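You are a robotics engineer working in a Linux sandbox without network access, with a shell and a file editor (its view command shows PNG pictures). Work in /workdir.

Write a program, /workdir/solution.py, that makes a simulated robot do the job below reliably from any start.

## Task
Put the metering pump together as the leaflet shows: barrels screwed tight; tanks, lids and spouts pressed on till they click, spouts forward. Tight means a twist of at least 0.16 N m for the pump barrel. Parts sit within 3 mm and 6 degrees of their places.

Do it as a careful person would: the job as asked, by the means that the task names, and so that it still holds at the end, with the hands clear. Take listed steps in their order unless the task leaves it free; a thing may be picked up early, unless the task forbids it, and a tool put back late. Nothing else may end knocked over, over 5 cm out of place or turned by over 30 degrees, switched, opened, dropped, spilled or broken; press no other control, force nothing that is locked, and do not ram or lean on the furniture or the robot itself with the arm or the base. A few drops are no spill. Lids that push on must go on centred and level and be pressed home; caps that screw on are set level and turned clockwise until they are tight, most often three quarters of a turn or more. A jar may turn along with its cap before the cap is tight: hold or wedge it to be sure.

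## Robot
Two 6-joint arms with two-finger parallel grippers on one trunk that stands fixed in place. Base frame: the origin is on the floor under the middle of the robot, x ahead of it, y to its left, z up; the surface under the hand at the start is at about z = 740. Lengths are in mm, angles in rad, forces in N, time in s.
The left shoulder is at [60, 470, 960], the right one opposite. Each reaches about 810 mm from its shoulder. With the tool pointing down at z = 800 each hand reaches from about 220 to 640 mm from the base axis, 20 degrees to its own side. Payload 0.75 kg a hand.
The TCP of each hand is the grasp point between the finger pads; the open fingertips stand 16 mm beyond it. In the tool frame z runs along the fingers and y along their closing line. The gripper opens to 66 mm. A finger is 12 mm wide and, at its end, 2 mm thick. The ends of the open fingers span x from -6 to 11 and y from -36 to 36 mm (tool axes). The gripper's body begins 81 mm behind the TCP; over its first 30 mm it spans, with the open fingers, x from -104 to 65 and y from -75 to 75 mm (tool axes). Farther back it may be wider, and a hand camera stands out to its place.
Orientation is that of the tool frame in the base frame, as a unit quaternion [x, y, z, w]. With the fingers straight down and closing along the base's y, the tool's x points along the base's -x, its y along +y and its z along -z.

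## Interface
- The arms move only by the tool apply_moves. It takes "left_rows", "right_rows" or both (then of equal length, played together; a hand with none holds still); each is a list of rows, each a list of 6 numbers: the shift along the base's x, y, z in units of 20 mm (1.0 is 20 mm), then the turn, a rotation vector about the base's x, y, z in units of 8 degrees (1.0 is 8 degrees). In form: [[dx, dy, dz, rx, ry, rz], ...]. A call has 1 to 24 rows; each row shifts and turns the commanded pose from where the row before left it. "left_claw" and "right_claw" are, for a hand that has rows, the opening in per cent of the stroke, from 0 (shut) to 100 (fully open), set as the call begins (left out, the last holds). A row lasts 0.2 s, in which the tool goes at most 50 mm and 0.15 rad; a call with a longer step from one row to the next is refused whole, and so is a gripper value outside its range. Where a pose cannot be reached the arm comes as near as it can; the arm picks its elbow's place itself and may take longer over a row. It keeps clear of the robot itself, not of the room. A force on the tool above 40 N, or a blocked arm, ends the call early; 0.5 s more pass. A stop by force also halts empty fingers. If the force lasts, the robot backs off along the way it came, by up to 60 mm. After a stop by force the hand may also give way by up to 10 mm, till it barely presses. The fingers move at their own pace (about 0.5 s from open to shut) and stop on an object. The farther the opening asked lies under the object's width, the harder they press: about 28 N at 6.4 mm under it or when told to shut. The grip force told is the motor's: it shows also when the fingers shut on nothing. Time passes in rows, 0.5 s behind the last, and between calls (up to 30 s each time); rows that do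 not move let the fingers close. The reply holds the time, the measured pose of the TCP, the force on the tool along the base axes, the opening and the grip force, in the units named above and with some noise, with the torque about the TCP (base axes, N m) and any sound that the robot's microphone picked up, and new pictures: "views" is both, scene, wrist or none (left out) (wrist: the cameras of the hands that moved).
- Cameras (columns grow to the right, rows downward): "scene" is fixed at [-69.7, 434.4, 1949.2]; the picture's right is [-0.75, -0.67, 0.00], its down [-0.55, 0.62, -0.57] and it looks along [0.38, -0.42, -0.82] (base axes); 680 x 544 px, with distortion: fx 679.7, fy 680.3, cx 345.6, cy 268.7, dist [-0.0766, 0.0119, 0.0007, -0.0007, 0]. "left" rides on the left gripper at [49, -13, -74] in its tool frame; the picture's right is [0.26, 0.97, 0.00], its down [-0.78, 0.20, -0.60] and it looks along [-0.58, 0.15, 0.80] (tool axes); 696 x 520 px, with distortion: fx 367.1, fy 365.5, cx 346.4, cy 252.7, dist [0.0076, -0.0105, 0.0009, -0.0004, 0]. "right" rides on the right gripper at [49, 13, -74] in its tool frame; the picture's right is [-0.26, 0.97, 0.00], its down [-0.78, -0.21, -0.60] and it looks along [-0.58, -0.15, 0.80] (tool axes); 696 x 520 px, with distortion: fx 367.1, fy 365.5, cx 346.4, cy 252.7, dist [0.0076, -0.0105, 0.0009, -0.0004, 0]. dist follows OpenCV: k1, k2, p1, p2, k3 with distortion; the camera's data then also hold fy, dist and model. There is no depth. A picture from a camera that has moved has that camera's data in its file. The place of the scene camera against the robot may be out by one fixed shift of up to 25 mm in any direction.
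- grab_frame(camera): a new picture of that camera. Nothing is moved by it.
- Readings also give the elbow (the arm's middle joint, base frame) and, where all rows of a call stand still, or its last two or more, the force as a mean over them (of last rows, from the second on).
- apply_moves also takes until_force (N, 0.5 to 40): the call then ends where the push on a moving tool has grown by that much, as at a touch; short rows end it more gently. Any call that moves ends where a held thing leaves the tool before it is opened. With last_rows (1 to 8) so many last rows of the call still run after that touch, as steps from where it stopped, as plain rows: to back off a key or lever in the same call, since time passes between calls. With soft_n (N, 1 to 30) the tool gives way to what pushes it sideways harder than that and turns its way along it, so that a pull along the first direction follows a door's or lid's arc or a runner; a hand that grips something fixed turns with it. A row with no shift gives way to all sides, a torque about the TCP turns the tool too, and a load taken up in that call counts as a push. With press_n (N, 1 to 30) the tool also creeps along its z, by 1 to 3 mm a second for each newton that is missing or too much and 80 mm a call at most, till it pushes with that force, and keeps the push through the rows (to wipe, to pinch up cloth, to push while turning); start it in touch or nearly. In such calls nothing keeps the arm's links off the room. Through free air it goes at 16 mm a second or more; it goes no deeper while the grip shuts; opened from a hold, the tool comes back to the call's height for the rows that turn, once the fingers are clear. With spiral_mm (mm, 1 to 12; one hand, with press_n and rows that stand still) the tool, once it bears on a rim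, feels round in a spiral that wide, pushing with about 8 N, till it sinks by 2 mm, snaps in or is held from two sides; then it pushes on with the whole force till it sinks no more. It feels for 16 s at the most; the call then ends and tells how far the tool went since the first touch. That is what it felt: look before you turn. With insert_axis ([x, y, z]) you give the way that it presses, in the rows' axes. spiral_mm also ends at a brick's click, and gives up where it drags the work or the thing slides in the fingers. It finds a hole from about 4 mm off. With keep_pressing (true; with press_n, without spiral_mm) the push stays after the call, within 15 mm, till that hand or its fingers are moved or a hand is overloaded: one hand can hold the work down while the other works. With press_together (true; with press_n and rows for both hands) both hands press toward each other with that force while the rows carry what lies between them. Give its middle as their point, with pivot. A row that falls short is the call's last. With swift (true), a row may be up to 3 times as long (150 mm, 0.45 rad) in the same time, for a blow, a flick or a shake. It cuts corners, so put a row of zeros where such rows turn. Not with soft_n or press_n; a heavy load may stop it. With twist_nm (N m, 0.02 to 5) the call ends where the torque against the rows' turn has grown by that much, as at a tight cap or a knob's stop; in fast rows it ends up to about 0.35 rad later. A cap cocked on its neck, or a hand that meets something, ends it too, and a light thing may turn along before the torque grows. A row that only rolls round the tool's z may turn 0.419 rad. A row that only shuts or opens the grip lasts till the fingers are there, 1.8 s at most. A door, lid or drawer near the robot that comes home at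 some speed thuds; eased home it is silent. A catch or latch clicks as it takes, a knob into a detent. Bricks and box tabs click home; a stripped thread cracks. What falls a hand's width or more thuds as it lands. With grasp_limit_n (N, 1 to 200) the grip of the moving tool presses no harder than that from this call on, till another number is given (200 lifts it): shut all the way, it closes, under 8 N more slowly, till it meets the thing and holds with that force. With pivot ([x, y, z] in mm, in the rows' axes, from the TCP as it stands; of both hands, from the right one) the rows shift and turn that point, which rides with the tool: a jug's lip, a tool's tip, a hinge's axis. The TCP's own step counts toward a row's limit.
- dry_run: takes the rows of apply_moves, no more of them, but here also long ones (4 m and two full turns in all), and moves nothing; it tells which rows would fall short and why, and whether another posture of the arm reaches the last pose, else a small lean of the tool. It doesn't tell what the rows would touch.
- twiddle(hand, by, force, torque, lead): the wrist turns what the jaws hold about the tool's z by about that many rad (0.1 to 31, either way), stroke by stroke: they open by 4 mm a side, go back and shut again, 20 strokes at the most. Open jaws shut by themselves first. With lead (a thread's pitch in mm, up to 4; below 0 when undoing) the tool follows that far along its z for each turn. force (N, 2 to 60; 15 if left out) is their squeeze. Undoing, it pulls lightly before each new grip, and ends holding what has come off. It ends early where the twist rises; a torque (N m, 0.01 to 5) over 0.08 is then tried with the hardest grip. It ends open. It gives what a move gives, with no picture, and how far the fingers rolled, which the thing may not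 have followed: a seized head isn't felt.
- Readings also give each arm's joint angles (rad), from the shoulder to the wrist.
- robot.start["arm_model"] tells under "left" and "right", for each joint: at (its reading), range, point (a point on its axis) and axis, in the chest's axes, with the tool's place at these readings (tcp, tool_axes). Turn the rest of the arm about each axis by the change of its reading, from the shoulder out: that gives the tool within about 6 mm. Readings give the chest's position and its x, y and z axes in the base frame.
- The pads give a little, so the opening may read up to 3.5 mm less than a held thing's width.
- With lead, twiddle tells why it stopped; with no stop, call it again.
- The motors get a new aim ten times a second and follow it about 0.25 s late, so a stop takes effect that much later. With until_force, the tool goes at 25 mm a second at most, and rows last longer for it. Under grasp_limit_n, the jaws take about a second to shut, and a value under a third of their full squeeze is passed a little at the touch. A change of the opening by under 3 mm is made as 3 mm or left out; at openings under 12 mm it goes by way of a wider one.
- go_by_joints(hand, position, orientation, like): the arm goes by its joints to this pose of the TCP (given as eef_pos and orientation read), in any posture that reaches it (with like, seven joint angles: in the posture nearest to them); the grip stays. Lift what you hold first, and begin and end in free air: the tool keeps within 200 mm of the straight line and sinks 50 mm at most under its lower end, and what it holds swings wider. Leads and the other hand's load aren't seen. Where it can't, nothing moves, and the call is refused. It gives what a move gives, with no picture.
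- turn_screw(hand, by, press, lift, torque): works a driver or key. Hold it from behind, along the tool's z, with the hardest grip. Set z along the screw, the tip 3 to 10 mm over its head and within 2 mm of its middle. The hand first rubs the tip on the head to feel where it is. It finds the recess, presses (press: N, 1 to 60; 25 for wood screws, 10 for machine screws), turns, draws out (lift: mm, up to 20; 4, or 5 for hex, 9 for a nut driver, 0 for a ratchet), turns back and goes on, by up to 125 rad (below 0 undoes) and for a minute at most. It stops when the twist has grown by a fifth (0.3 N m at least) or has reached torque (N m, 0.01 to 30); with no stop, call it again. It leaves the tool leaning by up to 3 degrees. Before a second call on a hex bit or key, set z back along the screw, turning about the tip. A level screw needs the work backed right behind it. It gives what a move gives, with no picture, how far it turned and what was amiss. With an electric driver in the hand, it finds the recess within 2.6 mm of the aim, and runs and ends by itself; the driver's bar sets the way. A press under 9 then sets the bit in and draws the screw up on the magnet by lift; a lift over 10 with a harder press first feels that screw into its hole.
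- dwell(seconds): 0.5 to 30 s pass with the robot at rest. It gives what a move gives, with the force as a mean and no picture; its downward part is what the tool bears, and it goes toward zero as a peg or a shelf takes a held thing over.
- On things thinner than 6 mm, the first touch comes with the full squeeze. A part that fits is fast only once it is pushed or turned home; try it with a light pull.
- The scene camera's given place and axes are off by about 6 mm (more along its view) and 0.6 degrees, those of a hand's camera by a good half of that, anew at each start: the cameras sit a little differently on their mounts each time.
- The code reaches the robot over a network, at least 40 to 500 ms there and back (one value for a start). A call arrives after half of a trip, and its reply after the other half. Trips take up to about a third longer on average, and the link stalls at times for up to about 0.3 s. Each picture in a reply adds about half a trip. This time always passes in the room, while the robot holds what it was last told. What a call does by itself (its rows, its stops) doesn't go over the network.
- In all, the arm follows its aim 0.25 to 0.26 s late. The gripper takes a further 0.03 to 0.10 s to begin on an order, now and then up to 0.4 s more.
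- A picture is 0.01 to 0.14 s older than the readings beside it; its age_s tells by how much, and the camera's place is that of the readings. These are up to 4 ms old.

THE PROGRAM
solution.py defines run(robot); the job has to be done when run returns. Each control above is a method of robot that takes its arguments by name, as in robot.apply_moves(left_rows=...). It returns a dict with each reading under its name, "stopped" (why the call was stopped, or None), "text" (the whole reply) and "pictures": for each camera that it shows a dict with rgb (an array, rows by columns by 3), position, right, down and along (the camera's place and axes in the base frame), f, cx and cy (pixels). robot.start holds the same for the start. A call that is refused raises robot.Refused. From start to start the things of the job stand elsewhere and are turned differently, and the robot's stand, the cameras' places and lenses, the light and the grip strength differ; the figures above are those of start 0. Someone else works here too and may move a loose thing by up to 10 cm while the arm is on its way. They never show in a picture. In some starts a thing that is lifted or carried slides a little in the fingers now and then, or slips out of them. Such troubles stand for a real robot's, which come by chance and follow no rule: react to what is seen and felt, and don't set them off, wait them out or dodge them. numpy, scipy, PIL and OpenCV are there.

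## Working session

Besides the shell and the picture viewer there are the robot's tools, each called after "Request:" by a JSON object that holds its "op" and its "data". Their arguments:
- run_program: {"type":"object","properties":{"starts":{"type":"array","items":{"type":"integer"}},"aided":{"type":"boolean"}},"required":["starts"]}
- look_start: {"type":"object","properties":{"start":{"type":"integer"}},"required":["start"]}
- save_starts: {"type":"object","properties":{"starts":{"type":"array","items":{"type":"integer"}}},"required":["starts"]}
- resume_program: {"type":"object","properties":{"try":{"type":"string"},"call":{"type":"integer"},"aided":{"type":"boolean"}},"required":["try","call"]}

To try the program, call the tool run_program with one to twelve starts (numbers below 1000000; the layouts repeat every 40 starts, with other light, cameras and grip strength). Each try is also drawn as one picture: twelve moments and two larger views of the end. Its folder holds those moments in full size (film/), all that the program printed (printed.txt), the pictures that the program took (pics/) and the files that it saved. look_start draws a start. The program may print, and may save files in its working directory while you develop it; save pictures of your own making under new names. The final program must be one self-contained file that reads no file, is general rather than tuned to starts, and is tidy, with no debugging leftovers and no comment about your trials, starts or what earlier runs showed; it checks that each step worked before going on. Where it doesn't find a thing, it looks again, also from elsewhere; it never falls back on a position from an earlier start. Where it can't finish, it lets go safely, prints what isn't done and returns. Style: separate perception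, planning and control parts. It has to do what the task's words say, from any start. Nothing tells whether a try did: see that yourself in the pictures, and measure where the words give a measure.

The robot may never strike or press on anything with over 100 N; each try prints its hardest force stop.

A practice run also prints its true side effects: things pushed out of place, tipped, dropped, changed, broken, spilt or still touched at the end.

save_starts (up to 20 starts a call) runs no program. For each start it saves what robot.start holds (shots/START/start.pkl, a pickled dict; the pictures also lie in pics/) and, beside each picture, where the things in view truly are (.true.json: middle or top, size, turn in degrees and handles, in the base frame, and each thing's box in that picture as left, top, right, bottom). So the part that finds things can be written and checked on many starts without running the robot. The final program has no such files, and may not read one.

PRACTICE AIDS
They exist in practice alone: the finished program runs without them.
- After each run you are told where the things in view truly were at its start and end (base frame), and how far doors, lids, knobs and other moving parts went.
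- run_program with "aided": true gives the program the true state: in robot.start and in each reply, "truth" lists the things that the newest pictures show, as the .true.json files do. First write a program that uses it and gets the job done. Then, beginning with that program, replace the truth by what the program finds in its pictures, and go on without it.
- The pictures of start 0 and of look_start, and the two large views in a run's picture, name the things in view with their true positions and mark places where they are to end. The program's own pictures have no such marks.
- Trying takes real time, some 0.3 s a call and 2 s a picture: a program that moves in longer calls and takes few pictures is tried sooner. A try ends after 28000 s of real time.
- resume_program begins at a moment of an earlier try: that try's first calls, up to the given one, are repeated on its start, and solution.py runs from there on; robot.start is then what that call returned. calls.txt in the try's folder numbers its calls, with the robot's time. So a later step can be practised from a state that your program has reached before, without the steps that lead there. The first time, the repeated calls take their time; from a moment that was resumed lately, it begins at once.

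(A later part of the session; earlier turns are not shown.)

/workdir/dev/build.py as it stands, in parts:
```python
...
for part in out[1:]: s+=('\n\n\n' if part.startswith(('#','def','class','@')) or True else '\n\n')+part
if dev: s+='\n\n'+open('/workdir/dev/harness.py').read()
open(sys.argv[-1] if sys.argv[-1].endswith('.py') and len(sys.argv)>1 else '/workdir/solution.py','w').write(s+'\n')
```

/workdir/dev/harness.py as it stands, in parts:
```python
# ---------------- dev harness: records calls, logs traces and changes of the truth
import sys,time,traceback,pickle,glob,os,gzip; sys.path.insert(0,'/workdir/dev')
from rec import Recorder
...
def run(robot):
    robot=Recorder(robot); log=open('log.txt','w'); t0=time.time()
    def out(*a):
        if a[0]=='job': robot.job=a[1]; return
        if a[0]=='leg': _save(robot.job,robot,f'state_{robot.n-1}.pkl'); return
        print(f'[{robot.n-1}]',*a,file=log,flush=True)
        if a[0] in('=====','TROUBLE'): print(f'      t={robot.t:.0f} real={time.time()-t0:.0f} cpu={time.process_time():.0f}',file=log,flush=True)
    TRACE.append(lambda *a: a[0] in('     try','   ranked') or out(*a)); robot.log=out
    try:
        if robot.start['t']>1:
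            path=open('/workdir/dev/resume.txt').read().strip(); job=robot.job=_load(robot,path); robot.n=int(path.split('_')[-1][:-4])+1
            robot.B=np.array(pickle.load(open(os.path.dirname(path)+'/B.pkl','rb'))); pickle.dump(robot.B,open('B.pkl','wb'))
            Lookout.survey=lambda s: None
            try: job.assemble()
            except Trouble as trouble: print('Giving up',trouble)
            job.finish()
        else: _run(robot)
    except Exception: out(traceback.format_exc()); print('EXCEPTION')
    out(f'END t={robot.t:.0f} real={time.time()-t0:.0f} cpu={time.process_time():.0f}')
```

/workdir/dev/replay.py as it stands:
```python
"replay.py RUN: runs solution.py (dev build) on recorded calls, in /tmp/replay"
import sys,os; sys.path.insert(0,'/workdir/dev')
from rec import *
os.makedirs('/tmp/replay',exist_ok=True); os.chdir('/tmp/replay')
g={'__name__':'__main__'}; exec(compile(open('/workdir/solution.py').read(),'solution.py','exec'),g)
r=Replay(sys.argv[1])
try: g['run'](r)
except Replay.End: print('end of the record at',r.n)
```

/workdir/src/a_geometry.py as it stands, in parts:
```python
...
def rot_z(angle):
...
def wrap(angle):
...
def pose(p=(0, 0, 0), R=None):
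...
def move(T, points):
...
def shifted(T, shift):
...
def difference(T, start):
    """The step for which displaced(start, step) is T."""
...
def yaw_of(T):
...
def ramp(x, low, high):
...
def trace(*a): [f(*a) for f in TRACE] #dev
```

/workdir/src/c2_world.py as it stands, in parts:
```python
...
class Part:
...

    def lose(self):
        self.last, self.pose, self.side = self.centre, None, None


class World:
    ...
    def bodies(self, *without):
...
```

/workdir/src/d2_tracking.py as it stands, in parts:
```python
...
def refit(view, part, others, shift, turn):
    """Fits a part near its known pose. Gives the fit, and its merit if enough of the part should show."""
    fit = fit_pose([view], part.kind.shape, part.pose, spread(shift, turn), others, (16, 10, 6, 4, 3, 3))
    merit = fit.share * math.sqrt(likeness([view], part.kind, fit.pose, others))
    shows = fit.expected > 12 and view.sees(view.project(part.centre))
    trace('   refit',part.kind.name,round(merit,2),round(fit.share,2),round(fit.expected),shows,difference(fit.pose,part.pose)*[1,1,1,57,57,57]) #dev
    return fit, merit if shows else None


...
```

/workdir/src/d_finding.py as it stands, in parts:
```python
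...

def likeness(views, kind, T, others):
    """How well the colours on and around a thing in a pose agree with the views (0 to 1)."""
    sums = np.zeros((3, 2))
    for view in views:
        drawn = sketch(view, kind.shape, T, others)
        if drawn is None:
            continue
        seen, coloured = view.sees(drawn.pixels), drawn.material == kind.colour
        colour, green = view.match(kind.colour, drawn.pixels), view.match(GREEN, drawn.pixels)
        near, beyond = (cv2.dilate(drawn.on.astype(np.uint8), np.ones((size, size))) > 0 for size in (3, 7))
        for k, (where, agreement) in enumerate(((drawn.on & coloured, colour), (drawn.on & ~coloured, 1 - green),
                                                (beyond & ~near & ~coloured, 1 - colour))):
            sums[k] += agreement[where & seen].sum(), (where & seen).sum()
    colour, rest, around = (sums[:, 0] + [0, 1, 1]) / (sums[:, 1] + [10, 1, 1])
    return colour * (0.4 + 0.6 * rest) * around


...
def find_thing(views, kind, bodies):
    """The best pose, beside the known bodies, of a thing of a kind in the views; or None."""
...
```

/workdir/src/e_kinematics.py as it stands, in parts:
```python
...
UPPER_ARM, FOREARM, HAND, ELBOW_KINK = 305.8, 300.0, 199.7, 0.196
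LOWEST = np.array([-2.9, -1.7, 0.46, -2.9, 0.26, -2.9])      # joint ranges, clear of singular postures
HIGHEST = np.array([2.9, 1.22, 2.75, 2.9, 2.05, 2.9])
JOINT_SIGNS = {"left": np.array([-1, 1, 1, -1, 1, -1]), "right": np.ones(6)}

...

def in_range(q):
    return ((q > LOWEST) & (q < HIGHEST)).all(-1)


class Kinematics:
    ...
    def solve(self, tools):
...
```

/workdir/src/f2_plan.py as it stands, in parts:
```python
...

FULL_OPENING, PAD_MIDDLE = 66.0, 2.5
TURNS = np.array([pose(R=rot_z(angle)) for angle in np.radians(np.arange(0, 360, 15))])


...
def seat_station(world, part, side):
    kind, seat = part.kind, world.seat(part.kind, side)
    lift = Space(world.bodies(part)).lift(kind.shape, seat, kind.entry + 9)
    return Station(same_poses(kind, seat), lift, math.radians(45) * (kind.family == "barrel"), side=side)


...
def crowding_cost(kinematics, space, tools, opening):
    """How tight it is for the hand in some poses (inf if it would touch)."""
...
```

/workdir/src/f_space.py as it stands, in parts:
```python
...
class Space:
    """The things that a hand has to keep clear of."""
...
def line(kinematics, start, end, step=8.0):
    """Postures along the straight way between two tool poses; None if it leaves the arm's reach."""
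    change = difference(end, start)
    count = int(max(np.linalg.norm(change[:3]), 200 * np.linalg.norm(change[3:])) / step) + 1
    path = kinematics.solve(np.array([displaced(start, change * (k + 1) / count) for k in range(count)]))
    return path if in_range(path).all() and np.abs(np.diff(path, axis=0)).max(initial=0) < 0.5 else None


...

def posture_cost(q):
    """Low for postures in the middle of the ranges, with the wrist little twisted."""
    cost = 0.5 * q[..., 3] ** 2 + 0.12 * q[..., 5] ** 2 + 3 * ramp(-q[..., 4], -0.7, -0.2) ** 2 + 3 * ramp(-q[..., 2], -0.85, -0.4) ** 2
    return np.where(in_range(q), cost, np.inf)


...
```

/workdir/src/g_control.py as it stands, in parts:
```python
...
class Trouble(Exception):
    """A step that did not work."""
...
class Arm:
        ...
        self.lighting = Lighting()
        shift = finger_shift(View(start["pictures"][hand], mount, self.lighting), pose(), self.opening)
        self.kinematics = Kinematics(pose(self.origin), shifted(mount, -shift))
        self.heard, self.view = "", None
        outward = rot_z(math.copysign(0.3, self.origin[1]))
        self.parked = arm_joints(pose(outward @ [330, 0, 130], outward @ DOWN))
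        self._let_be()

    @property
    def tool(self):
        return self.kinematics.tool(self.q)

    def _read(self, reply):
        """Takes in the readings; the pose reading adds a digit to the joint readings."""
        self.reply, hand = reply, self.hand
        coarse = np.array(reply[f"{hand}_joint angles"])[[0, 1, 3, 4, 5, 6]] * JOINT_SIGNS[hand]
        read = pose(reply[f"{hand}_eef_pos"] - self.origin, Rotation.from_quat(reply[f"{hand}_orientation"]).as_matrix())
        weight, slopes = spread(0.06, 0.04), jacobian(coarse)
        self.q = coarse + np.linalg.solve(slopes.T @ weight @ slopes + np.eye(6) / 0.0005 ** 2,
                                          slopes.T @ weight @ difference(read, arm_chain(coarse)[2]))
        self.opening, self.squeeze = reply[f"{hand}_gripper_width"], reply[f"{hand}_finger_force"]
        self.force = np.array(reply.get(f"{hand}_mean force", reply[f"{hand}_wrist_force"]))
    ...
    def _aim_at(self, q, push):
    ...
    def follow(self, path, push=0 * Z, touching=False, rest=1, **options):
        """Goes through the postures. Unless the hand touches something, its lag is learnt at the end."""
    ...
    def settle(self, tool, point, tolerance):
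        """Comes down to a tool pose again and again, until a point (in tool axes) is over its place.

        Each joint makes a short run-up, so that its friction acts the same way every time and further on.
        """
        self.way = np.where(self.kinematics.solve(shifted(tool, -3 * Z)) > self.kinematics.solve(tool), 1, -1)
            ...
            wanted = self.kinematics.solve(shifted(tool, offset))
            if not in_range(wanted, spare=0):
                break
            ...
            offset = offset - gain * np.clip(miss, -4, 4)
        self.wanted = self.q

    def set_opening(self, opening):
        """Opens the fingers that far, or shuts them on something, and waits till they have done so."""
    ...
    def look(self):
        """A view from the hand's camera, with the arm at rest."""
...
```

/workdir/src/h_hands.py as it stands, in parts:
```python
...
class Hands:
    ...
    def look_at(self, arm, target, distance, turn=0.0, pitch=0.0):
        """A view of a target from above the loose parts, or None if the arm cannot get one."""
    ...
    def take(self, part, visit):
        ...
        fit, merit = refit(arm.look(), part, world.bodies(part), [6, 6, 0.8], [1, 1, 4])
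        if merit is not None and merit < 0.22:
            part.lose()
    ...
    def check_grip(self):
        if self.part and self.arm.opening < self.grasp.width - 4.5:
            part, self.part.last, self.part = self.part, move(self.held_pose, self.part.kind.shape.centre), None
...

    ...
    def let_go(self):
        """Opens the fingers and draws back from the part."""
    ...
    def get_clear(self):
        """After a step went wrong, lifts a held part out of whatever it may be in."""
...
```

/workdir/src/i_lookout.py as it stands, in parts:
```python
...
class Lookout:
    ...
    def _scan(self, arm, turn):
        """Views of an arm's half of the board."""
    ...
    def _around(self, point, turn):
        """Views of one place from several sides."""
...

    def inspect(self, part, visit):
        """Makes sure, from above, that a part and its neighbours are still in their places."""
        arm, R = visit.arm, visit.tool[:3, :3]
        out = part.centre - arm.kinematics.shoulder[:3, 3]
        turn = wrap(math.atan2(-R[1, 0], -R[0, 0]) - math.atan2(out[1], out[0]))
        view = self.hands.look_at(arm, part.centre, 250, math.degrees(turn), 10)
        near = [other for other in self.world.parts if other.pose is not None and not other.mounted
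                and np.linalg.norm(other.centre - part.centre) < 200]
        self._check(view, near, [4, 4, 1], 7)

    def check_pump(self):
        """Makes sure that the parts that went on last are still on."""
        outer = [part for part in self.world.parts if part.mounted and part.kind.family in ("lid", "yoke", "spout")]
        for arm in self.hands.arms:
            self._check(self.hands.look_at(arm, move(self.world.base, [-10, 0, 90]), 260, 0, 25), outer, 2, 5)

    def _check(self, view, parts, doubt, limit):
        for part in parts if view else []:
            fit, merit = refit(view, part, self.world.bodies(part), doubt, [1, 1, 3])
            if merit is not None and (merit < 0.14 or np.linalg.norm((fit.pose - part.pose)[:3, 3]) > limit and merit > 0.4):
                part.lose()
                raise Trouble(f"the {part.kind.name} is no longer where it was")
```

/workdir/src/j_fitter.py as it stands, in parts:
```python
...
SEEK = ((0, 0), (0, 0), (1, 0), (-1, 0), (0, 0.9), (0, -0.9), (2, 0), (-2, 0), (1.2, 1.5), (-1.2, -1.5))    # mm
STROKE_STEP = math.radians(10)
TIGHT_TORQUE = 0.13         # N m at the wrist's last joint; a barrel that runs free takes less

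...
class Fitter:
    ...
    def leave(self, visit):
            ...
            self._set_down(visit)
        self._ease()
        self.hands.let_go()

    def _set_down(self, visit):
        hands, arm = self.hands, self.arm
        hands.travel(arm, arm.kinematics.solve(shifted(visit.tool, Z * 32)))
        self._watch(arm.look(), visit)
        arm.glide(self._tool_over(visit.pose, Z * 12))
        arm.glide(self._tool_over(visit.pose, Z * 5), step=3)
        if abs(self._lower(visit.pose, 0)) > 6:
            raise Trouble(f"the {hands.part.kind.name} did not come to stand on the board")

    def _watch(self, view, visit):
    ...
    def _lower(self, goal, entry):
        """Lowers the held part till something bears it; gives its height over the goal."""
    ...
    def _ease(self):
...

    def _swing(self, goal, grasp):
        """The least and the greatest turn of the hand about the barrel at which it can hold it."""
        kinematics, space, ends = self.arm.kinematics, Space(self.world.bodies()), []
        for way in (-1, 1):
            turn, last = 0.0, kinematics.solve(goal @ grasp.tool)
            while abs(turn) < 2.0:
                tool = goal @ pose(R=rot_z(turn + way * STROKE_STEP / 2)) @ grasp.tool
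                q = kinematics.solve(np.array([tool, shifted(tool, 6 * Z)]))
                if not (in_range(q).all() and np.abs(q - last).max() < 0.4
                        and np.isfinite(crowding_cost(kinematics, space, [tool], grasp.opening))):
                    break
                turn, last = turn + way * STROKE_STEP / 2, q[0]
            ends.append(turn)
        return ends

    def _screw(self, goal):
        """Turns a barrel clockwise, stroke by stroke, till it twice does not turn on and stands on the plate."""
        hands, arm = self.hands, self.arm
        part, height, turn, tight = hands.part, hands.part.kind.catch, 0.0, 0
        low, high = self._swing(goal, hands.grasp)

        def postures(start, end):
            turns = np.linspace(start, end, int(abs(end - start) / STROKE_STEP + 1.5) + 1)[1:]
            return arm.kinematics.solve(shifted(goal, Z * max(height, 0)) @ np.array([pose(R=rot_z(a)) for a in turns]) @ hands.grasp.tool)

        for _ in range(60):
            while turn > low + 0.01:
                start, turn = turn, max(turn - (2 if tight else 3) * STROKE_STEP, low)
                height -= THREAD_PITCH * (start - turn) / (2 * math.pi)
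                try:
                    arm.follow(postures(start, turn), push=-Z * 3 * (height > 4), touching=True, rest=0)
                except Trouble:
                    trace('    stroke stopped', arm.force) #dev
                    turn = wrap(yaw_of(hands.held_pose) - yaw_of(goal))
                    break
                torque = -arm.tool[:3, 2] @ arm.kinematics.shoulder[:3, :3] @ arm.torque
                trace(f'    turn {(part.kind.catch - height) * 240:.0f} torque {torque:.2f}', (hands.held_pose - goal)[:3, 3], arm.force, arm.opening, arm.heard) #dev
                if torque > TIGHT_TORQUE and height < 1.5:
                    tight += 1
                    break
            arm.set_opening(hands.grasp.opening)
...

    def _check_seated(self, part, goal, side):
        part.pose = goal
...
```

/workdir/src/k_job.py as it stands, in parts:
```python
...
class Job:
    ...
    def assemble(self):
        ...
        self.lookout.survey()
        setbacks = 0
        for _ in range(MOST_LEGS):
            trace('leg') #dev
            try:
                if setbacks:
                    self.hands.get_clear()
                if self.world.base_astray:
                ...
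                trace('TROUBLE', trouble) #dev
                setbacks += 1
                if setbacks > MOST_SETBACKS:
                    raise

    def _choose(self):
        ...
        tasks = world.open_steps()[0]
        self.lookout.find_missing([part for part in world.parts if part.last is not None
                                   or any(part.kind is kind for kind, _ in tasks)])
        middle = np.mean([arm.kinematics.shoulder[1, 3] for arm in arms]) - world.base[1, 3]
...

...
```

```bash
cd /workdir; cat > dev/ed.py <<'E'
def sub(f,*pairs):
    f='/workdir/src/'+f; s=open(f).read()
    for a,b in pairs:
        assert s.count(a)==1,(f,a,s.count(a))
        s=s.replace(a,b)
    open(f,'w').write(s)
def between(f,a,b,new):
    f='/workdir/src/'+f; s=open(f).read(); assert s.count(a)==1,(a,s.count(a))
    i=s.index(a); j=s.index(b,i+1) if b else len(s); open(f,'w').write(s[:i]+new+s[j:])
E
cd dev; python - <<'E'
from ed import *
sub('e_kinematics.py',
('''LOWEST = np.array([-2.9, -1.7, 0.46, -2.9, 0.26, -2.9])      # joint ranges, clear of singular postures
HIGHEST = np.array([2.9, 1.22, 2.75, 2.9, 2.05, 2.9])
''','''LOWEST = np.array([-2.98, -1.71, 0.42, -2.98, 0.18, -2.98])      # joint ranges, clear of singular postures
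HIGHEST = np.array([2.98, 1.23, 2.85, 2.98, 2.13, 2.98])
RESERVE = np.array([0.08, 0.015, 0.1, 0.08, 0.08, 0.08])         # what plans leave of them for corrections
'''),
('''def in_range(q):
    return ((q > LOWEST) & (q < HIGHEST)).all(-1)''','''def in_range(q, reserve=RESERVE):
    return ((q > LOWEST + reserve) & (q < HIGHEST - reserve)).all(-1)'''))
sub('g_control.py',('in_range(wanted, spare=0)','in_range(wanted, 0)'))
sub('f_space.py',('return path if in_range(path).all()','return path if in_range(path, 0).all()'),
('''def posture_cost(q):
    """Low for postures in the middle of the ranges, with the wrist little twisted."""
    cost = 0.5 * q[..., 3] ** 2 + 0.12 * q[..., 5] ** 2 + 3 * ramp(-q[..., 4], -0.7, -0.2) ** 2 + 3 * ramp(-q[..., 2], -0.85, -0.4) ** 2
    return np.where(in_range(q), cost, np.inf)
''','''def straightness(q):
    """0 for a well bent elbow and wrist, and 1 for each of them that is straight."""
    return ramp(q[..., 2], 0.85, 0.4) ** 2 + ramp(q[..., 4], 0.7, 0.2) ** 2


def posture_cost(q):
    """Low for postures in the middle of the ranges, with the wrist little twisted."""
    return np.where(in_range(q), 0.5 * q[..., 3] ** 2 + 0.12 * q[..., 5] ** 2 + 3 * straightness(q), np.inf)
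'''))
sub('d_finding.py',('''def likeness(views, kind, T, others):
    """How well the colours on and around a thing in a pose agree with the views (0 to 1)."""''','''def likeness(views, kind, T, others, unseen=0.0):
    """How well the colours on and around a thing in a pose agree with the views (0 to 1).

    A thing whose own colour would be hidden gets the value unseen for that.
    """'''),("(sums[:, 0] + [0, 1, 1])","(sums[:, 0] + [10 * unseen, 1, 1])"))
sub('d2_tracking.py',("likeness([view], part.kind, fit.pose, others))","likeness([view], part.kind, fit.pose, others, unseen=0.6))"))
sub('c2_world.py',('''    def lose(self):''','''    @property
    def found_again(self):
        """Whether it went missing and then turned up in the same place."""
        return self.last is not None and np.linalg.norm(self.centre - self.last) < 6

    def lose(self):'''))
sub('h_hands.py',("if merit is not None and merit < 0.22:","if merit is not None and merit < 0.22 and not part.found_again:"),
("if self.part and self.arm.opening < self.grasp.width - 4.5:","if self.part and not -4.5 < self.arm.opening - self.grasp.width < 6:"))
sub('j_fitter.py',('''        if abs(self._lower(visit.pose, 0)) > 6:
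            raise Trouble(f"the {hands.part.kind.name} did not come to stand on the board")
''','''        self._lower(visit.pose, 0)
'''),
('''        self._ease()
        self.hands.let_go()

    def _set_down''','''        self._ease()
        self.hands.let_go()
        if abs(part.pose[2, 3] - visit.pose[2, 3]) > 6:
            part.lose()
            raise Trouble(f"the {kind.name} did not come to stand as planned")

    def _set_down'''))
between('j_fitter.py','    def _swing(self','    def _check_seated','''    def _swing(self, goal, grasp):
        """The least and the greatest turn of the hand about the barrel at which it can hold it."""
        kinematics, space, ends = self.arm.kinematics, Space(self.world.bodies()), []
        for way in (-1, 1):
            turn, last = 0.0, kinematics.solve(goal @ grasp.tool)
            while abs(turn) < 2.0:
                tool = goal @ pose(R=rot_z(turn + way * STROKE_STEP / 2)) @ grasp.tool
                q = kinematics.solve(np.array([tool, shifted(tool, 6 * Z)]))
                planned = way < 0 and -turn < LEAST_SWING
                if not (in_range(q, RESERVE / 2).all() and np.abs(q - last).max() < 0.4
                        and (planned or straightness(q).max() < 0.35)
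                        and np.isfinite(crowding_cost(kinematics, space, [tool], grasp.opening))):
                    break
                turn, last = turn + way * STROKE_STEP / 2, q[0]
            ends.append(turn)
        return ends

    def _turning(self, goal, height, end):
        """Postures for the hand to turn about a barrel that stands at a height, from where it is."""
        now = self.arm.kinematics.tool(self.arm.wanted) @ self.hands.hold
        start = wrap(yaw_of(now) - yaw_of(goal))
        turns = np.linspace(start, end, int(abs(end - start) / STROKE_STEP + 1.5) + 1)[1:]
        poses = shifted(goal, Z * max(height, 0)) @ np.array([pose(R=rot_z(turn)) for turn in turns])
        return self.arm.kinematics.solve(poses @ self.hands.grasp.tool)

    def _stroke(self, goal, height, start, end):
        """Turns the held barrel clockwise. Gives its new height by the thread, and whether it would not turn on."""
        arm = self.arm
        while start > end + 0.01:
            turn = min(start - end, (3 if height > 0.3 else 2) * STROKE_STEP)
            start, height = start - turn, height - THREAD_PITCH * turn / (2 * math.pi)
            try:
                arm.follow(self._turning(goal, height, start), push=-Z * 3 * (height > 4), touching=True, rest=0)
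            except Trouble:
                trace('    stroke stopped', arm.force) #dev
                break
            torque = -arm.tool[:3, 2] @ arm.kinematics.shoulder[:3, :3] @ arm.torque
            trace(f'    turn {(4.7 - height) * 240:.0f} torque {torque:.2f}', (self.hands.held_pose - goal)[:3, 3], arm.force, arm.opening, arm.heard) #dev
            if torque > TIGHT_TORQUE and height < 1.5:
                return height, True
        return height, False

    def _grip_anew(self, goal, height, turn):
        """Takes the open hand round a barrel and shuts it; gives whether it holds the barrel again."""
        arm, grasp = self.arm, self.hands.grasp
        try:
            way = self._turning(goal, height, turn)
            arm.follow(way)
            tool = arm.kinematics.tool(way[-1])
            if np.linalg.norm((tool - arm.tool)[:3, 3]) > 2.2:
                arm.settle(tool, grasp.pads, 1.5)
            trace('    regrip', difference(arm.tool, tool) * [1, 1, 1, 57, 57, 57]) #dev
            arm.set_opening(0)
        except Trouble:
            trace('    regrip stopped', arm.force) #dev
            return False
        return abs(arm.opening - grasp.width) < 4

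    def _screw(self, goal):
        """Turns a barrel clockwise, stroke by stroke, till it twice does not turn on and stands on the plate."""
        hands, arm = self.hands, self.arm
        part, height, turn, stalls, holding = hands.part, hands.part.kind.catch, 0.0, 0, True
        low, high = self._swing(goal, hands.grasp)
        for _ in range(MOST_STROKES):
            if holding:
                height, stalled = self._stroke(goal, height, turn, low)
                stalls += stalled
            arm.set_opening(hands.grasp.opening)
            if stalls > 1 or height < -1.2 or not holding:
                seen = Part(part.kind, shifted(goal, Z * max(height, 0)))
                fit, merit = refit(arm.look(), seen, self.world.bodies(), [1, 1, 3], 0.7)
                if merit is not None and merit < 0.15 and not holding:
                    break
                height, stalls = fit.pose[2, 3] - goal[2, 3], 0
                if holding and height < 1.6:
                    return
            if hands.grasp is not hands.planned:
                hands.grasp = hands.planned
                low, high = self._swing(goal, hands.grasp)
            high = high if holding else max(high - STROKE_STEP, 0)
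            turn = min(high, low + 1.0) if stalls else high
            holding = self._grip_anew(goal, height, turn)
        hands.let_go()
        part.lose()
        raise Trouble(f"the {part.kind.name} did not get tight")

''')
sub('j_fitter.py',("STROKE_STEP = math.radians(10)\n","STROKE_STEP, MOST_STROKES = math.radians(10), 50\n"))
sub('f2_plan.py',("FULL_OPENING, PAD_MIDDLE = 66.0, 2.5\n","FULL_OPENING, PAD_MIDDLE = 66.0, 2.5\nLEAST_SWING = math.radians(45)      # of a stroke that screws a barrel in\n"),
('lift, math.radians(45) * (kind','lift, LEAST_SWING * (kind'))
between('i_lookout.py','    def inspect(self',None,'''    def inspect(self, part, visit):
        """Makes sure, from above, that a part and its neighbours are still in their places."""
        arm, R = visit.arm, visit.tool[:3, :3]
        out = part.centre - arm.kinematics.shoulder[:3, 3]
        turn = wrap(math.atan2(-R[1, 0], -R[0, 0]) - math.atan2(out[1], out[0]))
        view = self.hands.look_at(arm, part.centre, 250, math.degrees(turn), 10)
        near = [other for other in self.world.parts if other.pose is not None and not other.mounted
                and np.linalg.norm(other.centre - part.centre) < 200]
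        for other in near if view else []:
            if not other.found_again and self._astray(view, other, [4, 4, 1], 7):
                other.lose()
                raise Trouble(f"the {other.kind.name} is no longer where it was")

    def check_pump(self):
        """Makes sure that the outer parts are still on; one that does not show there is looked for on the board."""
        hands, world = self.hands, self.world
        views = [view for arm in hands.arms if (view := hands.look_at(arm, move(world.base, [-10, 0, 90]), 260, 0, 25))]
        for part in world.parts:
            if part.kind.family in ("lid", "yoke", "spout") and all(self._astray(view, part, 2, 5) for view in views):
                around = [view for arm in hands.arms for view in self._scan(arm, 0)] + self._around(0 * Z, 0)
                if (fallen := find_thing(around, part.kind, world.bodies())) is not None:
                    part.pose, part.side = fallen, None
                    raise Trouble(f"the {part.kind.name} has come off")

    def _astray(self, view, part, doubt, limit):
        """Whether a view shows that a part has left its place."""
        fit, merit = refit(view, part, self.world.bodies(part), doubt, [1, 1, 3])
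        away = np.linalg.norm((fit.pose - part.pose)[:3, 3])
        return merit is not None and (merit < 0.14 or away > limit and merit > 0.4)
''')
sub('k_job.py',('''        setbacks = 0
''','''        setbacks, troubled = 0, False
'''),('''                if setbacks:
                    self.hands.get_clear()''','''                if troubled:
                    troubled = False
                    self.hands.get_clear()'''),("                setbacks += 1\n","                setbacks, troubled = setbacks + 1, True\n"),
('''[part for part in world.parts if part.last is not None
                                   or any''','''[part for part in world.parts if part.last is not None
                                   or any'''))
E
(OMP_NUM_THREADS=1 timeout 560 python -u t_plan.py 4 6 8 10 11 > /tmp/p1.txt &  OMP_NUM_THREADS=1 timeout 560 python -u t_plan.py 9 22 13 26 38 5 17 > /tmp/p2.txt; wait); cat /tmp/p1.txt /tmp/p2.txt
```

```text
== 4 [435 100] ba-r20 ba+l110>l50(7s) st-r30 st+r-0>l-0 ta-r35 ta+l-0 li-r45 li+l-0 pi-r20 pi+l20 yo-l-0 sp-l15t sp+l15t 
== 6 [485 -50] ba+l20 ba-r-0 st+r30(10s) st-r120>r70(16s) ta+l30 ta-r20 li+l30 li-r20 pi+r20 pi-r-0 yo-l35 sp-l35 sp+l25t 
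== 8 [585 -50] ba+l60>l40 ba-r50 st+[resin tank->[-53 256]]l10>r10>l55(31s) st-r35 ta+l50 ta-r35 li+l50 li-r35 pi+r35 pi-r20 yo-l50 sp-l50 sp+l50t>l-45t 
== 10 [ 435 -100] ba+r20 ba-r120>r50 st+r10 st-r-0 ta+l35 ta-r120>r45 li+l35 li-r-0 pi+r-0 pi-r-0 yo-l35 sp-l42 sp+l35t 
== 11 [ 435 -100] ba+l20 ba-r110>r60 st+r10 st-r-0 ta+l35 ta-r-0 li+l35 li-r-0 pi+r-0 pi-r-0 yo-l35 sp-r35t sp+l-0>r25t 
== 9 [535 -50] ba+l30 ba-r30 st+r-0>l40(9s) st-r20 ta+l40 ta-r30 li+l40 li-r30 pi+r30 pi-r10 yo-l42 sp-l35 sp+l-30t 
== 22 [535 -50] ba+l30 ba-r10 st+r-0>l40(9s) st-r20 ta+l40 ta-r30 li+l40 li-r30 pi+r30 pi-r10 yo-l50 sp-l35 sp+l35t 
== 13 [435   0] ba-r130>r55 ba+l-0 st-r10 st+r35 ta-r20 ta+l20 li-r20 li+l10 pi-r-0 pi+r20 yo-l15 sp-l15t sp+l15t 
== 26 [435 100] ba-r20 ba+l120>l45(7s) st-r30 st+r-10>l-0 ta-r35 ta+l-0 li-r35 li+l-0 pi-r20 pi+l20 yo-l-0 sp-l15t sp+l15t 
== 38 [ 435 -100] ba+l20 ba-r110>r50 st+r10 st-r20 ta+l35 ta-r-0 li+l35 li-r-0 pi+r-0 pi-r-0 yo-l35 sp-l-0t>l42 sp+l-0t>l-30t 
== 5 [385 150] ba-l35 ba+l-0 st-l20 st+r10>l-0 ta-r35 ta+l-0 li-r35 li+l-0 pi-l20 pi+l10 yo-l-0 sp-l15t sp+l15t 
== 17 [ 385 -150] ba+r-0 ba-r-0 st+r-0 st-r-0 ta+l35 ta-r-0 li+l35 li-r-0 pi+r-0 pi-r-0 yo-l42 sp-r50 sp+l-0t>r25t 
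```

```bash
cd /workdir/dev; python - <<'E'
from ed import *
sub('g_control.py',('''        self.wanted = self.q

    def set_opening''','''        self.wanted, self.aim = self.q, self._aim_at(self.q, 0 * Z)

    def set_opening'''))
s=open('harness.py').read()
s=s.replace("cpu={time.process_time():.0f}')","cpu={time.process_time():.0f} rss={resource.getrusage(resource.RUSAGE_SELF).ru_maxrss//1024}')").replace("import sys,time,","import resource,sys,time,")
open('harness.py','w').write(s)
E
cd ..; python dev/build.py dev; python -m pyflakes solution.py 2>&1 | head; /usr/bin/time -v python dev/replay.py 016_start20 2>&1 | grep -E "Maximum res|DIVERG|Error|Elapsed"; tail -3 /tmp/replay/log.txt; du -sh runs
```

```text
python3.13: No module named pyflakes
[54]   found peg 0.67
[54] ===== blue barrel 1 0.1 [('left', 10, 32.5, [37, 191, 0]), ('left', 10, 32.5, [-18, 45, 30])]
      t=128 real=48 cpu=50
1.2G	runs
```

Request:
{"op": "run_program", "data": {"starts": [15,20,0,2,4,9,13,17], "aided": true}}

```text
start 15: the program ran to its end; ended at 1396 s after 816 calls; force stops 0; side effects: none; picture: runs/023_start15/film.png
truly, at the start (base frame, mm): strainer middle [526.0, -303.0, 767.0], turned 102.0 degrees; piston middle [370.0, -250.0, 795.0], turned 90.0 degrees; strainer middle [626.0, -367.0, 767.0], turned 64.0 degrees; piston middle [370.0, -310.0, 795.0], turned 90.0 degrees; yoke middle [430.0, 336.0, 770.0], turned 104.0 degrees; resin tank middle [628.0, 132.0, 797.0], turned -3.0 degrees; tank lid middle [566.0, 313.0, 759.0], turned 36.0 degrees; pump barrel middle [472.0, 142.0, 779.0], turned -92.0 degrees; spout middle [366.0, 358.0, 785.0], turned 173.0 degrees; hardener tank middle [579.0, -431.0, 797.0], turned -157.0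 degrees; tank lid middle [508.0, -210.0, 759.0], turned 25.0 degrees; pump barrel middle [493.0, -444.0, 779.0], turned -150.0 degrees; spout middle [563.0, 193.0, 785.0], turned 155.0 degrees; pump base middle [435.0, -50.0, 770.0], turned -90.0 degrees; green carrying board middle [470.0, -50.0, 751.0], turned -90.0 degrees
truly, at the end (base frame, mm): piston middle [417.0, -5.0, 836.0], turned 151.0 degrees; piston middle [417.0, -95.0, 836.0], turned 105.0 degrees; yoke middle [418.0, -50.0, 885.0], turned -90.0 degrees; resin tank middle [487.0, -5.0, 828.0], turned -18.0 degrees; tank lid middle [487.0, -5.0, 878.0], turned 36.0 degrees; pump barrel middle [417.0, -5.0, 809.0], turned -76.0 degrees; spout middle [347.0, -26.0, 815.0], turned -100.0 degrees; hardener tank middle [487.0, -95.0, 828.0], turned -110.0 degrees; tank lid middle [487.0, -95.0, 878.0], turned 25.0 degrees; pump barrel middle [417.0, -95.0, 809.0], turned -86.0 degrees; spout middle [346.0, -70.0, 815.0], turned -91.0 degrees; teal t-shirt middle [707.0, 618.0, 786.0], its own corners (two of the hem, then the upper outer ends) [[712.0, 646.0, 786.0], [614.0, 608.0, 741.0], [690.0, 644.0, 741.0], [780.0, 499.0, 741.0]], the middle of its top edge [695.0, 589.0, 747.0], 12% lying open
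Setback: the spout has slid in the fingers.
The metering pump is assembled.

start 20: the program ran to its end; ended at 1461 s after 772 calls; force stops 0; side effects: none; picture: runs/023_start20/film.png
truly, at the start (base frame, mm): strainer middle [600.0, -399.0, 767.0], turned -77.0 degrees; piston middle [420.0, -250.0, 795.0], turned 90.0 degrees; strainer middle [527.0, -419.0, 767.0], turned -85.0 degrees; piston middle [420.0, -310.0, 795.0], turned 90.0 degrees; yoke middle [513.0, 235.0, 770.0], turned 102.0 degrees; resin tank middle [624.0, 131.0, 797.0], turned -137.0 degrees; tank lid middle [670.0, 272.0, 759.0], turned -7.0 degrees; pump barrel middle [484.0, -194.0, 779.0], turned 0.0 degrees; spout middle [405.0, 325.0, 785.0], turned -155.0 degrees; hardener tank middle [620.0, -213.0, 797.0], turned -175.0 degrees; tank lid middle [539.0, -259.0, 759.0], turned 80.0 degrees; pump barrel middle [478.0, -413.0, 779.0], turned -115.0 degrees; spout middle [563.0, 346.0, 785.0], turned 135.0 degrees; pump base middle [485.0, -50.0, 770.0], turned -90.0 degrees; green carrying board middle [520.0, -50.0, 751.0], turned -90.0 degrees
truly, at the end (base frame, mm): piston middle [467.0, -95.0, 836.0], turned 104.0 degrees; yoke middle [468.0, -49.0, 885.0], turned 90.0 degrees; resin tank middle [537.0, -5.0, 828.0], turned -169.0 degrees; tank lid middle [537.0, -5.0, 878.0], turned -52.0 degrees; pump barrel middle [467.0, -5.0, 809.0], turned 75.0 degrees; spout middle [396.0, -71.0, 815.0], turned -90.0 degrees; hardener tank middle [537.0, -95.0, 828.0], turned -175.0 degrees; tank lid middle [537.0, -95.0, 878.0], turned 65.0 degrees; pump barrel middle [467.0, -95.0, 809.0], turned -54.0 degrees; spout middle [497.0, 354.0,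 757.0], turned -130.0 degrees
Setback: the spout has slid in the fingers.
Setback: the spout did not come to stand as planned.
Setback: the spout cannot be brought to its place.
Setback: the spout cannot be brought to its place.
Setback: the spout cannot be brought to its place.
Setback: the spout cannot be brought to its place.
Setback: the spout cannot be brought to its place.
Setback: the spout cannot be brought to its place.
Setback: the spout cannot be brought to its place.
Setback: the spout cannot be brought to its place.
Setback: the spout cannot be brought to its place.
Setback: the spout cannot be brought to its place.
Setback: the spout cannot be brought to its place.
Setback: the spout cannot be brought to its place.
Setback: the spout cannot be brought to its place.
Setback: the spout cannot be brought to its place.
Setback: the spout cannot be brought to its place.
Setback: the spout cannot be brought to its place.
Setback: the spout cannot be brought to its place.
Setback: the spout cannot be brought to its place.
Setback: the spout cannot be brought to its place.
Setback: the spout cannot be brought to its place.
Setback: the spout cannot be brought to its place.
Setback: the spout cannot be brought to its place.
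Setback: the spout cannot be brought to its place.
Setback: the spout cannot be brought to its place.
Giving up: the spout cannot be brought to its place.
Not mounted: spout.

start 0: the program ran to its end; ended at 1434 s after 804 calls; force stops 0; side effects: none; picture: runs/023_start0/film.png
truly, at the start (base frame, mm): strainer middle [618.0, -241.0, 767.0], turned 28.0 degrees; piston middle [370.0, -300.0, 795.0], turned 90.0 degrees; strainer middle [398.0, -365.0, 767.0], turned -117.0 degrees; piston middle [370.0, -360.0, 795.0], turned 90.0 degrees; yoke middle [627.0, 259.0, 770.0], turned -89.0 degrees; resin tank middle [359.0, 94.0, 797.0], turned -57.0 degrees; tank lid middle [477.0, 271.0, 759.0], turned -86.0 degrees; pump barrel middle [549.0, 74.0, 779.0], turned 82.0 degrees; spout middle [576.0, 142.0, 785.0], turned 19.0 degrees; hardener tank middle [587.0, -306.0, 797.0], turned -26.0 degrees; tank lid middle [507.0, -469.0, 759.0], turned 149.0 degrees; pump barrel middle [473.0, -349.0, 779.0], turned -134.0 degrees; spout middle [425.0, 187.0, 785.0], turned 144.0 degrees; pump base middle [435.0, -100.0, 770.0], turned -90.0 degrees; green carrying board middle [470.0, -100.0, 751.0], turned -90.0 degrees
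truly, at the end (base frame, mm): piston middle [417.0, -55.0, 836.0], turned 105.0 degrees; piston middle [417.0, -145.0, 836.0], turned 120.0 degrees; yoke middle [418.0, -100.0, 885.0], turned -90.0 degrees; resin tank middle [487.0, -55.0, 827.0], turned -73.0 degrees; tank lid middle [487.0, -55.0, 878.0], turned -12.0 degrees; pump barrel middle [417.0, -55.0, 809.0], turned 97.0 degrees; spout middle [346.0, -81.0, 815.0], turned -85.0 degrees; hardener tank middle [487.0, -145.0, 828.0], turned 4.0 degrees; tank lid middle [487.0, -145.0, 878.0], turned 179.0 degrees; pump barrel middle [417.0, -145.0, 809.0], turned -87.0 degrees; spout middle [346.0, -121.0, 815.0], turned -90.0 degrees; teal t-shirt middle [707.0, 568.0, 786.0], its own corners (two of the hem, then the upper outer ends) [[712.0, 596.0, 786.0], [614.0, 558.0, 741.0], [690.0, 594.0, 741.0], [780.0, 449.0, 741.0]], the middle of its top edge [695.0, 539.0, 747.0], 12% lying open
Setback: the strainer has slid in the fingers.
Setback: the strainer has slid in the fingers.
Setback: the strainer did not stay in its place.
The metering pump is assembled.

start 2: the program ran to its end; ended at 1881 s after 896 calls; force stops 0; side effects: none; picture: runs/023_start2/film.png
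truly, at the start (base frame, mm): strainer middle [409.0, -164.0, 767.0], turned -113.0 degrees; piston middle [370.0, -150.0, 795.0], turned 90.0 degrees; strainer middle [614.0, -289.0, 767.0], turned 89.0 degrees; piston middle [370.0, -210.0, 795.0], turned 90.0 degrees; yoke middle [470.0, 380.0, 770.0], turned -90.0 degrees; resin tank middle [623.0, 222.0, 797.0], turned -147.0 degrees; tank lid middle [541.0, 389.0, 759.0], turned -13.0 degrees; pump barrel middle [398.0, 249.0, 779.0], turned 36.0 degrees; spout middle [364.0, 420.0, 785.0], turned -90.0 degrees; hardener tank middle [535.0, -118.0, 797.0], turned -46.0 degrees; tank lid middle [458.0, -339.0, 759.0], turned -51.0 degrees; pump barrel middle [509.0, -203.0, 779.0], turned -23.0 degrees; spout middle [385.0, 349.0, 785.0], turned 37.0 degrees; pump base middle [435.0, 50.0, 770.0], turned -90.0 degrees; green carrying board middle [470.0, 50.0, 751.0], turned -90.0 degrees
truly, at the end (base frame, mm): piston middle [417.0, 95.0, 836.0], turned 0.0 degrees; piston middle [417.0, 5.0, 836.0], turned 90.0 degrees; yoke middle [418.0, 50.0, 885.0], turned -90.0 degrees; resin tank middle [487.0, 95.0, 828.0], turned -163.0 degrees; tank lid middle [487.0, 95.0, 878.0], turned -28.0 degrees; pump barrel middle [417.0, 95.0, 809.0], turned 39.0 degrees; spout middle [314.0, 351.0, 753.0], turned -26.0 degrees; hardener tank middle [487.0, 5.0, 828.0], turned -61.0 degrees; tank lid middle [487.0, 5.0, 878.0], turned -124.0 degrees; pump barrel middle [417.0, 5.0, 809.0], turned 22.0 degrees; spout middle [347.0, 32.0, 815.0], turned -97.0 degrees
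Setback: the spout has slid in the fingers.
Setback: the spout did not go home.
Setback: the spout has slid in the fingers.
Setback: the spout did not go home.
Setback: the spout did not come to stand as planned.
Setback: the spout cannot be brought to its place.
Setback: the spout cannot be brought to its place.
Setback: the spout cannot be brought to its place.
Setback: the spout cannot be brought to its place.
Setback: the spout cannot be brought to its place.
Setback: the spout cannot be brought to its place.
Setback: the spout cannot be brought to its place.
Setback: the spout cannot be brought to its place.
Setback: the spout cannot be brought to its place.
Setback: the spout cannot be brought to its place.
Setback: the spout cannot be brought to its place.
Setback: the spout cannot be brought to its place.
Setback: the spout cannot be brought to its place.
Setback: the spout cannot be brought to its place.
Setback: the spout cannot be brought to its place.
Setback: the spout cannot be brought to its place.
Setback: the spout cannot be brought to its place.
Setback: the spout cannot be brought to its place.
Setback: the spout cannot be brought to its place.
Setback: the spout cannot be brought to its place.
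Setback: the spout cannot be brought to its place.
Giving up: the spout cannot be brought to its place.
Not mounted: spout.

start 4: the program ran to its end; ended at 1538 s after 936 calls; force stops 0; side effects: none; picture: runs/023_start4/film.png
truly, at the start (base frame, mm): strainer middle [555.0, -265.0, 767.0], turned 143.0 degrees; piston middle [370.0, -100.0, 795.0], turned 90.0 degrees; strainer middle [594.0, -256.0, 767.0], turned 145.0 degrees; piston middle [370.0, -160.0, 795.0], turned 90.0 degrees; yoke middle [529.0, 481.0, 770.0], turned -48.0 degrees; resin tank middle [400.0, 273.0, 797.0], turned -27.0 degrees; tank lid middle [557.0, 346.0, 759.0], turned 78.0 degrees; pump barrel middle [686.0, 292.0, 757.0], turned 85.0 degrees; spout middle [396.0, 494.0, 785.0], turned -108.0 degrees; hardener tank middle [615.0, -63.0, 797.0], turned -28.0 degrees; tank lid middle [649.0, -199.0, 756.0], turned 131.0 degrees; pump barrel middle [563.0, -202.0, 779.0], turned 71.0 degrees; spout middle [440.0, 345.0, 785.0], turned 98.0 degrees; pump base middle [435.0, 100.0, 770.0], turned -90.0 degrees; green carrying board middle [470.0, 100.0, 751.0], turned -90.0 degrees
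truly, at the end (base frame, mm): piston middle [418.0, 145.0, 836.0], turned 119.0 degrees; piston middle [418.0, 55.0, 836.0], turned 150.0 degrees; yoke middle [418.0, 100.0, 885.0], turned -90.0 degrees; resin tank middle [488.0, 145.0, 828.0], turned -27.0 degrees; tank lid middle [488.0, 145.0, 878.0], turned 63.0 degrees; pump barrel middle [418.0, 145.0, 809.0], turned 42.0 degrees; spout middle [347.0, 82.0, 815.0], turned -97.0 degrees; hardener tank middle [488.0, 55.0, 828.0], turned -13.0 degrees; tank lid middle [488.0, 55.0, 878.0], turned 123.0 degrees; pump barrel middle [418.0, 55.0, 809.0], turned 131.0 degrees; spout middle [346.0, 121.0, 815.0], turned -90.0 degrees
The metering pump is assembled.

start 9: the program ran to its end; ended at 1808 s after 838 calls; force stops 0; side effects: none; picture: runs/023_start9/film.png
truly, at the start (base frame, mm): strainer middle [493.0, -216.0, 767.0], turned -179.0 degrees; piston middle [470.0, -250.0, 795.0], turned 90.0 degrees; strainer middle [504.0, -397.0, 767.0], turned -29.0 degrees; piston middle [470.0, -310.0, 795.0], turned 90.0 degrees; yoke middle [579.0, 312.0, 770.0], turned -84.0 degrees; resin tank middle [681.0, 122.0, 797.0], turned -21.0 degrees; tank lid middle [707.0, 323.0, 759.0], turned -11.0 degrees; pump barrel middle [514.0, 122.0, 779.0], turned 59.0 degrees; spout middle [464.0, 320.0, 785.0], turned -90.0 degrees; hardener tank middle [593.0, -313.0, 797.0], turned 175.0 degrees; tank lid middle [630.0, -382.0, 759.0], turned 176.0 degrees; pump barrel middle [715.0, -389.0, 779.0], turned -172.0 degrees; spout middle [511.0, 246.0, 785.0], turned -172.0 degrees; pump base middle [535.0, -50.0, 770.0], turned -90.0 degrees; green carrying board middle [570.0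, -50.0, 751.0], turned -90.0 degrees
truly, at the end (base frame, mm): piston middle [518.0, -5.0, 836.0], turned 44.0 degrees; piston middle [518.0, -95.0, 836.0], turned 104.0 degrees; yoke middle [518.0, -51.0, 885.0], turned -90.0 degrees; resin tank middle [588.0, -5.0, 828.0], turned -36.0 degrees; tank lid middle [588.0, -5.0, 878.0], turned 5.0 degrees; pump barrel middle [518.0, -5.0, 809.0], turned 44.0 degrees; spout middle [447.0, -30.0, 815.0], turned -90.0 degrees; hardener tank middle [588.0, -95.0, 828.0], turned 159.0 degrees; tank lid middle [588.0, -95.0, 878.0], turned 161.0 degrees; pump barrel middle [518.0, -95.0, 809.0], turned -82.0 degrees; spout middle [447.0, -71.0, 815.0], turned -90.0 degrees
The metering pump is assembled.

start 13: the program ran to its end; ended at 1651 s after 844 calls; force stops 0; side effects: none; picture: runs/023_start13/film.png
truly, at the start (base frame, mm): strainer middle [401.0, -189.0, 767.0], turned -15.0 degrees; piston middle [370.0, -200.0, 795.0], turned 90.0 degrees; strainer middle [526.0, -208.0, 767.0], turned 12.0 degrees; piston middle [370.0, -260.0, 795.0], turned 90.0 degrees; yoke middle [470.0, 330.0, 770.0], turned -90.0 degrees; resin tank middle [626.0, 197.0, 797.0], turned -123.0 degrees; tank lid middle [577.0, 345.0, 759.0], turned 157.0 degrees; pump barrel middle [490.0, 195.0, 779.0], turned 117.0 degrees; spout middle [378.0, 324.0, 785.0], turned 116.0 degrees; hardener tank middle [632.0, -357.0, 797.0], turned 91.0 degrees; tank lid middle [579.0, -130.0, 759.0], turned -110.0 degrees; pump barrel middle [688.0, -195.0, 755.0], turned -92.0 degrees; spout middle [369.0, 209.0, 785.0], turned 22.0 degrees; pump base middle [435.0, 0.0, 770.0], turned -90.0 degrees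; green carrying board middle [470.0, 0.0, 751.0], turned -90.0 degrees
truly, at the end (base frame, mm): piston middle [417.0, 45.0, 836.0], turned 179.0 degrees; piston middle [417.0, -45.0, 836.0], turned 103.0 degrees; yoke middle [417.0, 0.0, 885.0], turned -90.0 degrees; resin tank middle [487.0, 45.0, 828.0], turned -138.0 degrees; tank lid middle [487.0, 45.0, 878.0], turned 139.0 degrees; pump barrel middle [417.0, 45.0, 809.0], turned 118.0 degrees; spout middle [346.0, -23.0, 815.0], turned -84.0 degrees; hardener tank middle [487.0, -45.0, 828.0], turned 122.0 degrees; tank lid middle [487.0, -45.0, 878.0], turned -95.0 degrees; pump barrel middle [417.0, -45.0, 809.0], turned -51.0 degrees; spout middle [346.0, 22.0, 815.0], turned -96.0 degrees
Setback: a place is out of the right arm's reach.
The metering pump is assembled.

start 17: the program ran to its end; ended at 709 s after 247 calls; force stops 0; side effects: none; picture: runs/023_start17/film.png
truly, at the start (base frame, mm): strainer middle [563.0, -354.0, 767.0], turned -1.0 degrees; piston middle [320.0, -350.0, 795.0], turned 90.0 degrees; strainer middle [453.0, -290.0, 767.0], turned 176.0 degrees; piston middle [320.0, -410.0, 795.0], turned 90.0 degrees; yoke middle [539.0, 145.0, 770.0], turned -177.0 degrees; resin tank middle [551.0, 59.0, 797.0], turned -5.0 degrees; tank lid middle [500.0, 222.0, 759.0], turned 30.0 degrees; pump barrel middle [324.0, 32.0, 779.0], turned 34.0 degrees; spout middle [423.0, 131.0, 785.0], turned 5.0 degrees; hardener tank middle [487.0, -500.0, 797.0], turned 158.0 degrees; tank lid middle [401.0, -433.0, 759.0], turned 61.0 degrees; pump barrel middle [487.0, -436.0, 779.0], turned -123.0 degrees; spout middle [360.0, 149.0, 785.0], turned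 155.0 degrees; pump base middle [385.0, -150.0, 770.0], turned -90.0 degrees; green carrying board middle [420.0, -150.0, 751.0], turned -90.0 degrees; pump leaflet middle [727.0, -72.0, 873.0], turned -95.0 degrees
truly, at the end (base frame, mm): strainer middle [563.0, -354.0, 767.0], turned -1.0 degrees; piston middle [320.0, -350.0, 795.0], turned 90.0 degrees; strainer middle [453.0, -290.0, 767.0], turned 176.0 degrees; piston middle [320.0, -410.0, 795.0], turned 90.0 degrees; yoke middle [539.0, 145.0, 770.0], turned -177.0 degrees; resin tank middle [551.0, 59.0, 797.0], turned -5.0 degrees; tank lid middle [500.0, 222.0, 759.0], turned 30.0 degrees; pump barrel middle [286.0, 65.0, 767.0], turned 57.0 degrees; spout middle [423.0, 131.0, 785.0], turned 5.0 degrees; hardener tank middle [487.0, -500.0, 797.0], turned 158.0 degrees; tank lid middle [401.0, -433.0, 759.0], turned 61.0 degrees; pump barrel middle [487.0, -436.0, 779.0], turned -123.0 degrees; spout middle [360.0, 149.0, 785.0], turned 155.0 degrees; teal t-shirt middle [657.0, 518.0, 786.0], its own corners (two of the hem, then the upper outer ends) [[662.0, 546.0, 786.0], [564.0, 508.0, 741.0], [640.0, 544.0, 741.0], [730.0, 399.0, 741.0]], the middle of its top edge [645.0, 489.0, 747.0], 12% lying open
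Setback: the right arm was stopped (stopped in row 5 (right hand): the held thing left the tool; the commanded pose is now the measured one).
Setback: the blue barrel slipped out of the fingers.
Setback: the left arm was stopped (out of reach).
Setback: the left arm was stopped (out of reach).
Setback: the left arm was stopped (out of reach).
Setback: the left arm was stopped (out of reach).
Setback: the left arm was stopped (out of reach).
Setback: the left arm was stopped (out of reach).
Setback: the left arm was stopped (out of reach).
Setback: the left arm was stopped (out of reach).
Setback: the left arm was stopped (out of reach).
Setback: the left arm was stopped (out of reach).
Setback: the left arm was stopped (out of reach).
Setback: the left arm was stopped (out of reach).
Setback: the left arm was stopped (out of reach).
Setback: the left arm was stopped (out of reach).
Setback: the left arm was stopped (out of reach).
Setback: the left arm was stopped (out of reach).
Setback: the left arm was stopped (out of reach).
Setback: the left arm was stopped (out of reach).
Setback: the left arm was stopped (out of reach).
Setback: the left arm was stopped (out of reach).
Setback: the left arm was stopped (out of reach).
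Setback: the left arm was stopped (out of reach).
Setback: the left arm was stopped (out of reach).
Setback: the left arm was stopped (out of reach).
Giving up: the left arm was stopped (out of reach).
Not mounted: blue barrel, red barrel, strainer, strainer, resin tank, hardener tank, blue lid, red lid, blue piston, red piston, yoke, spout, spout.
```

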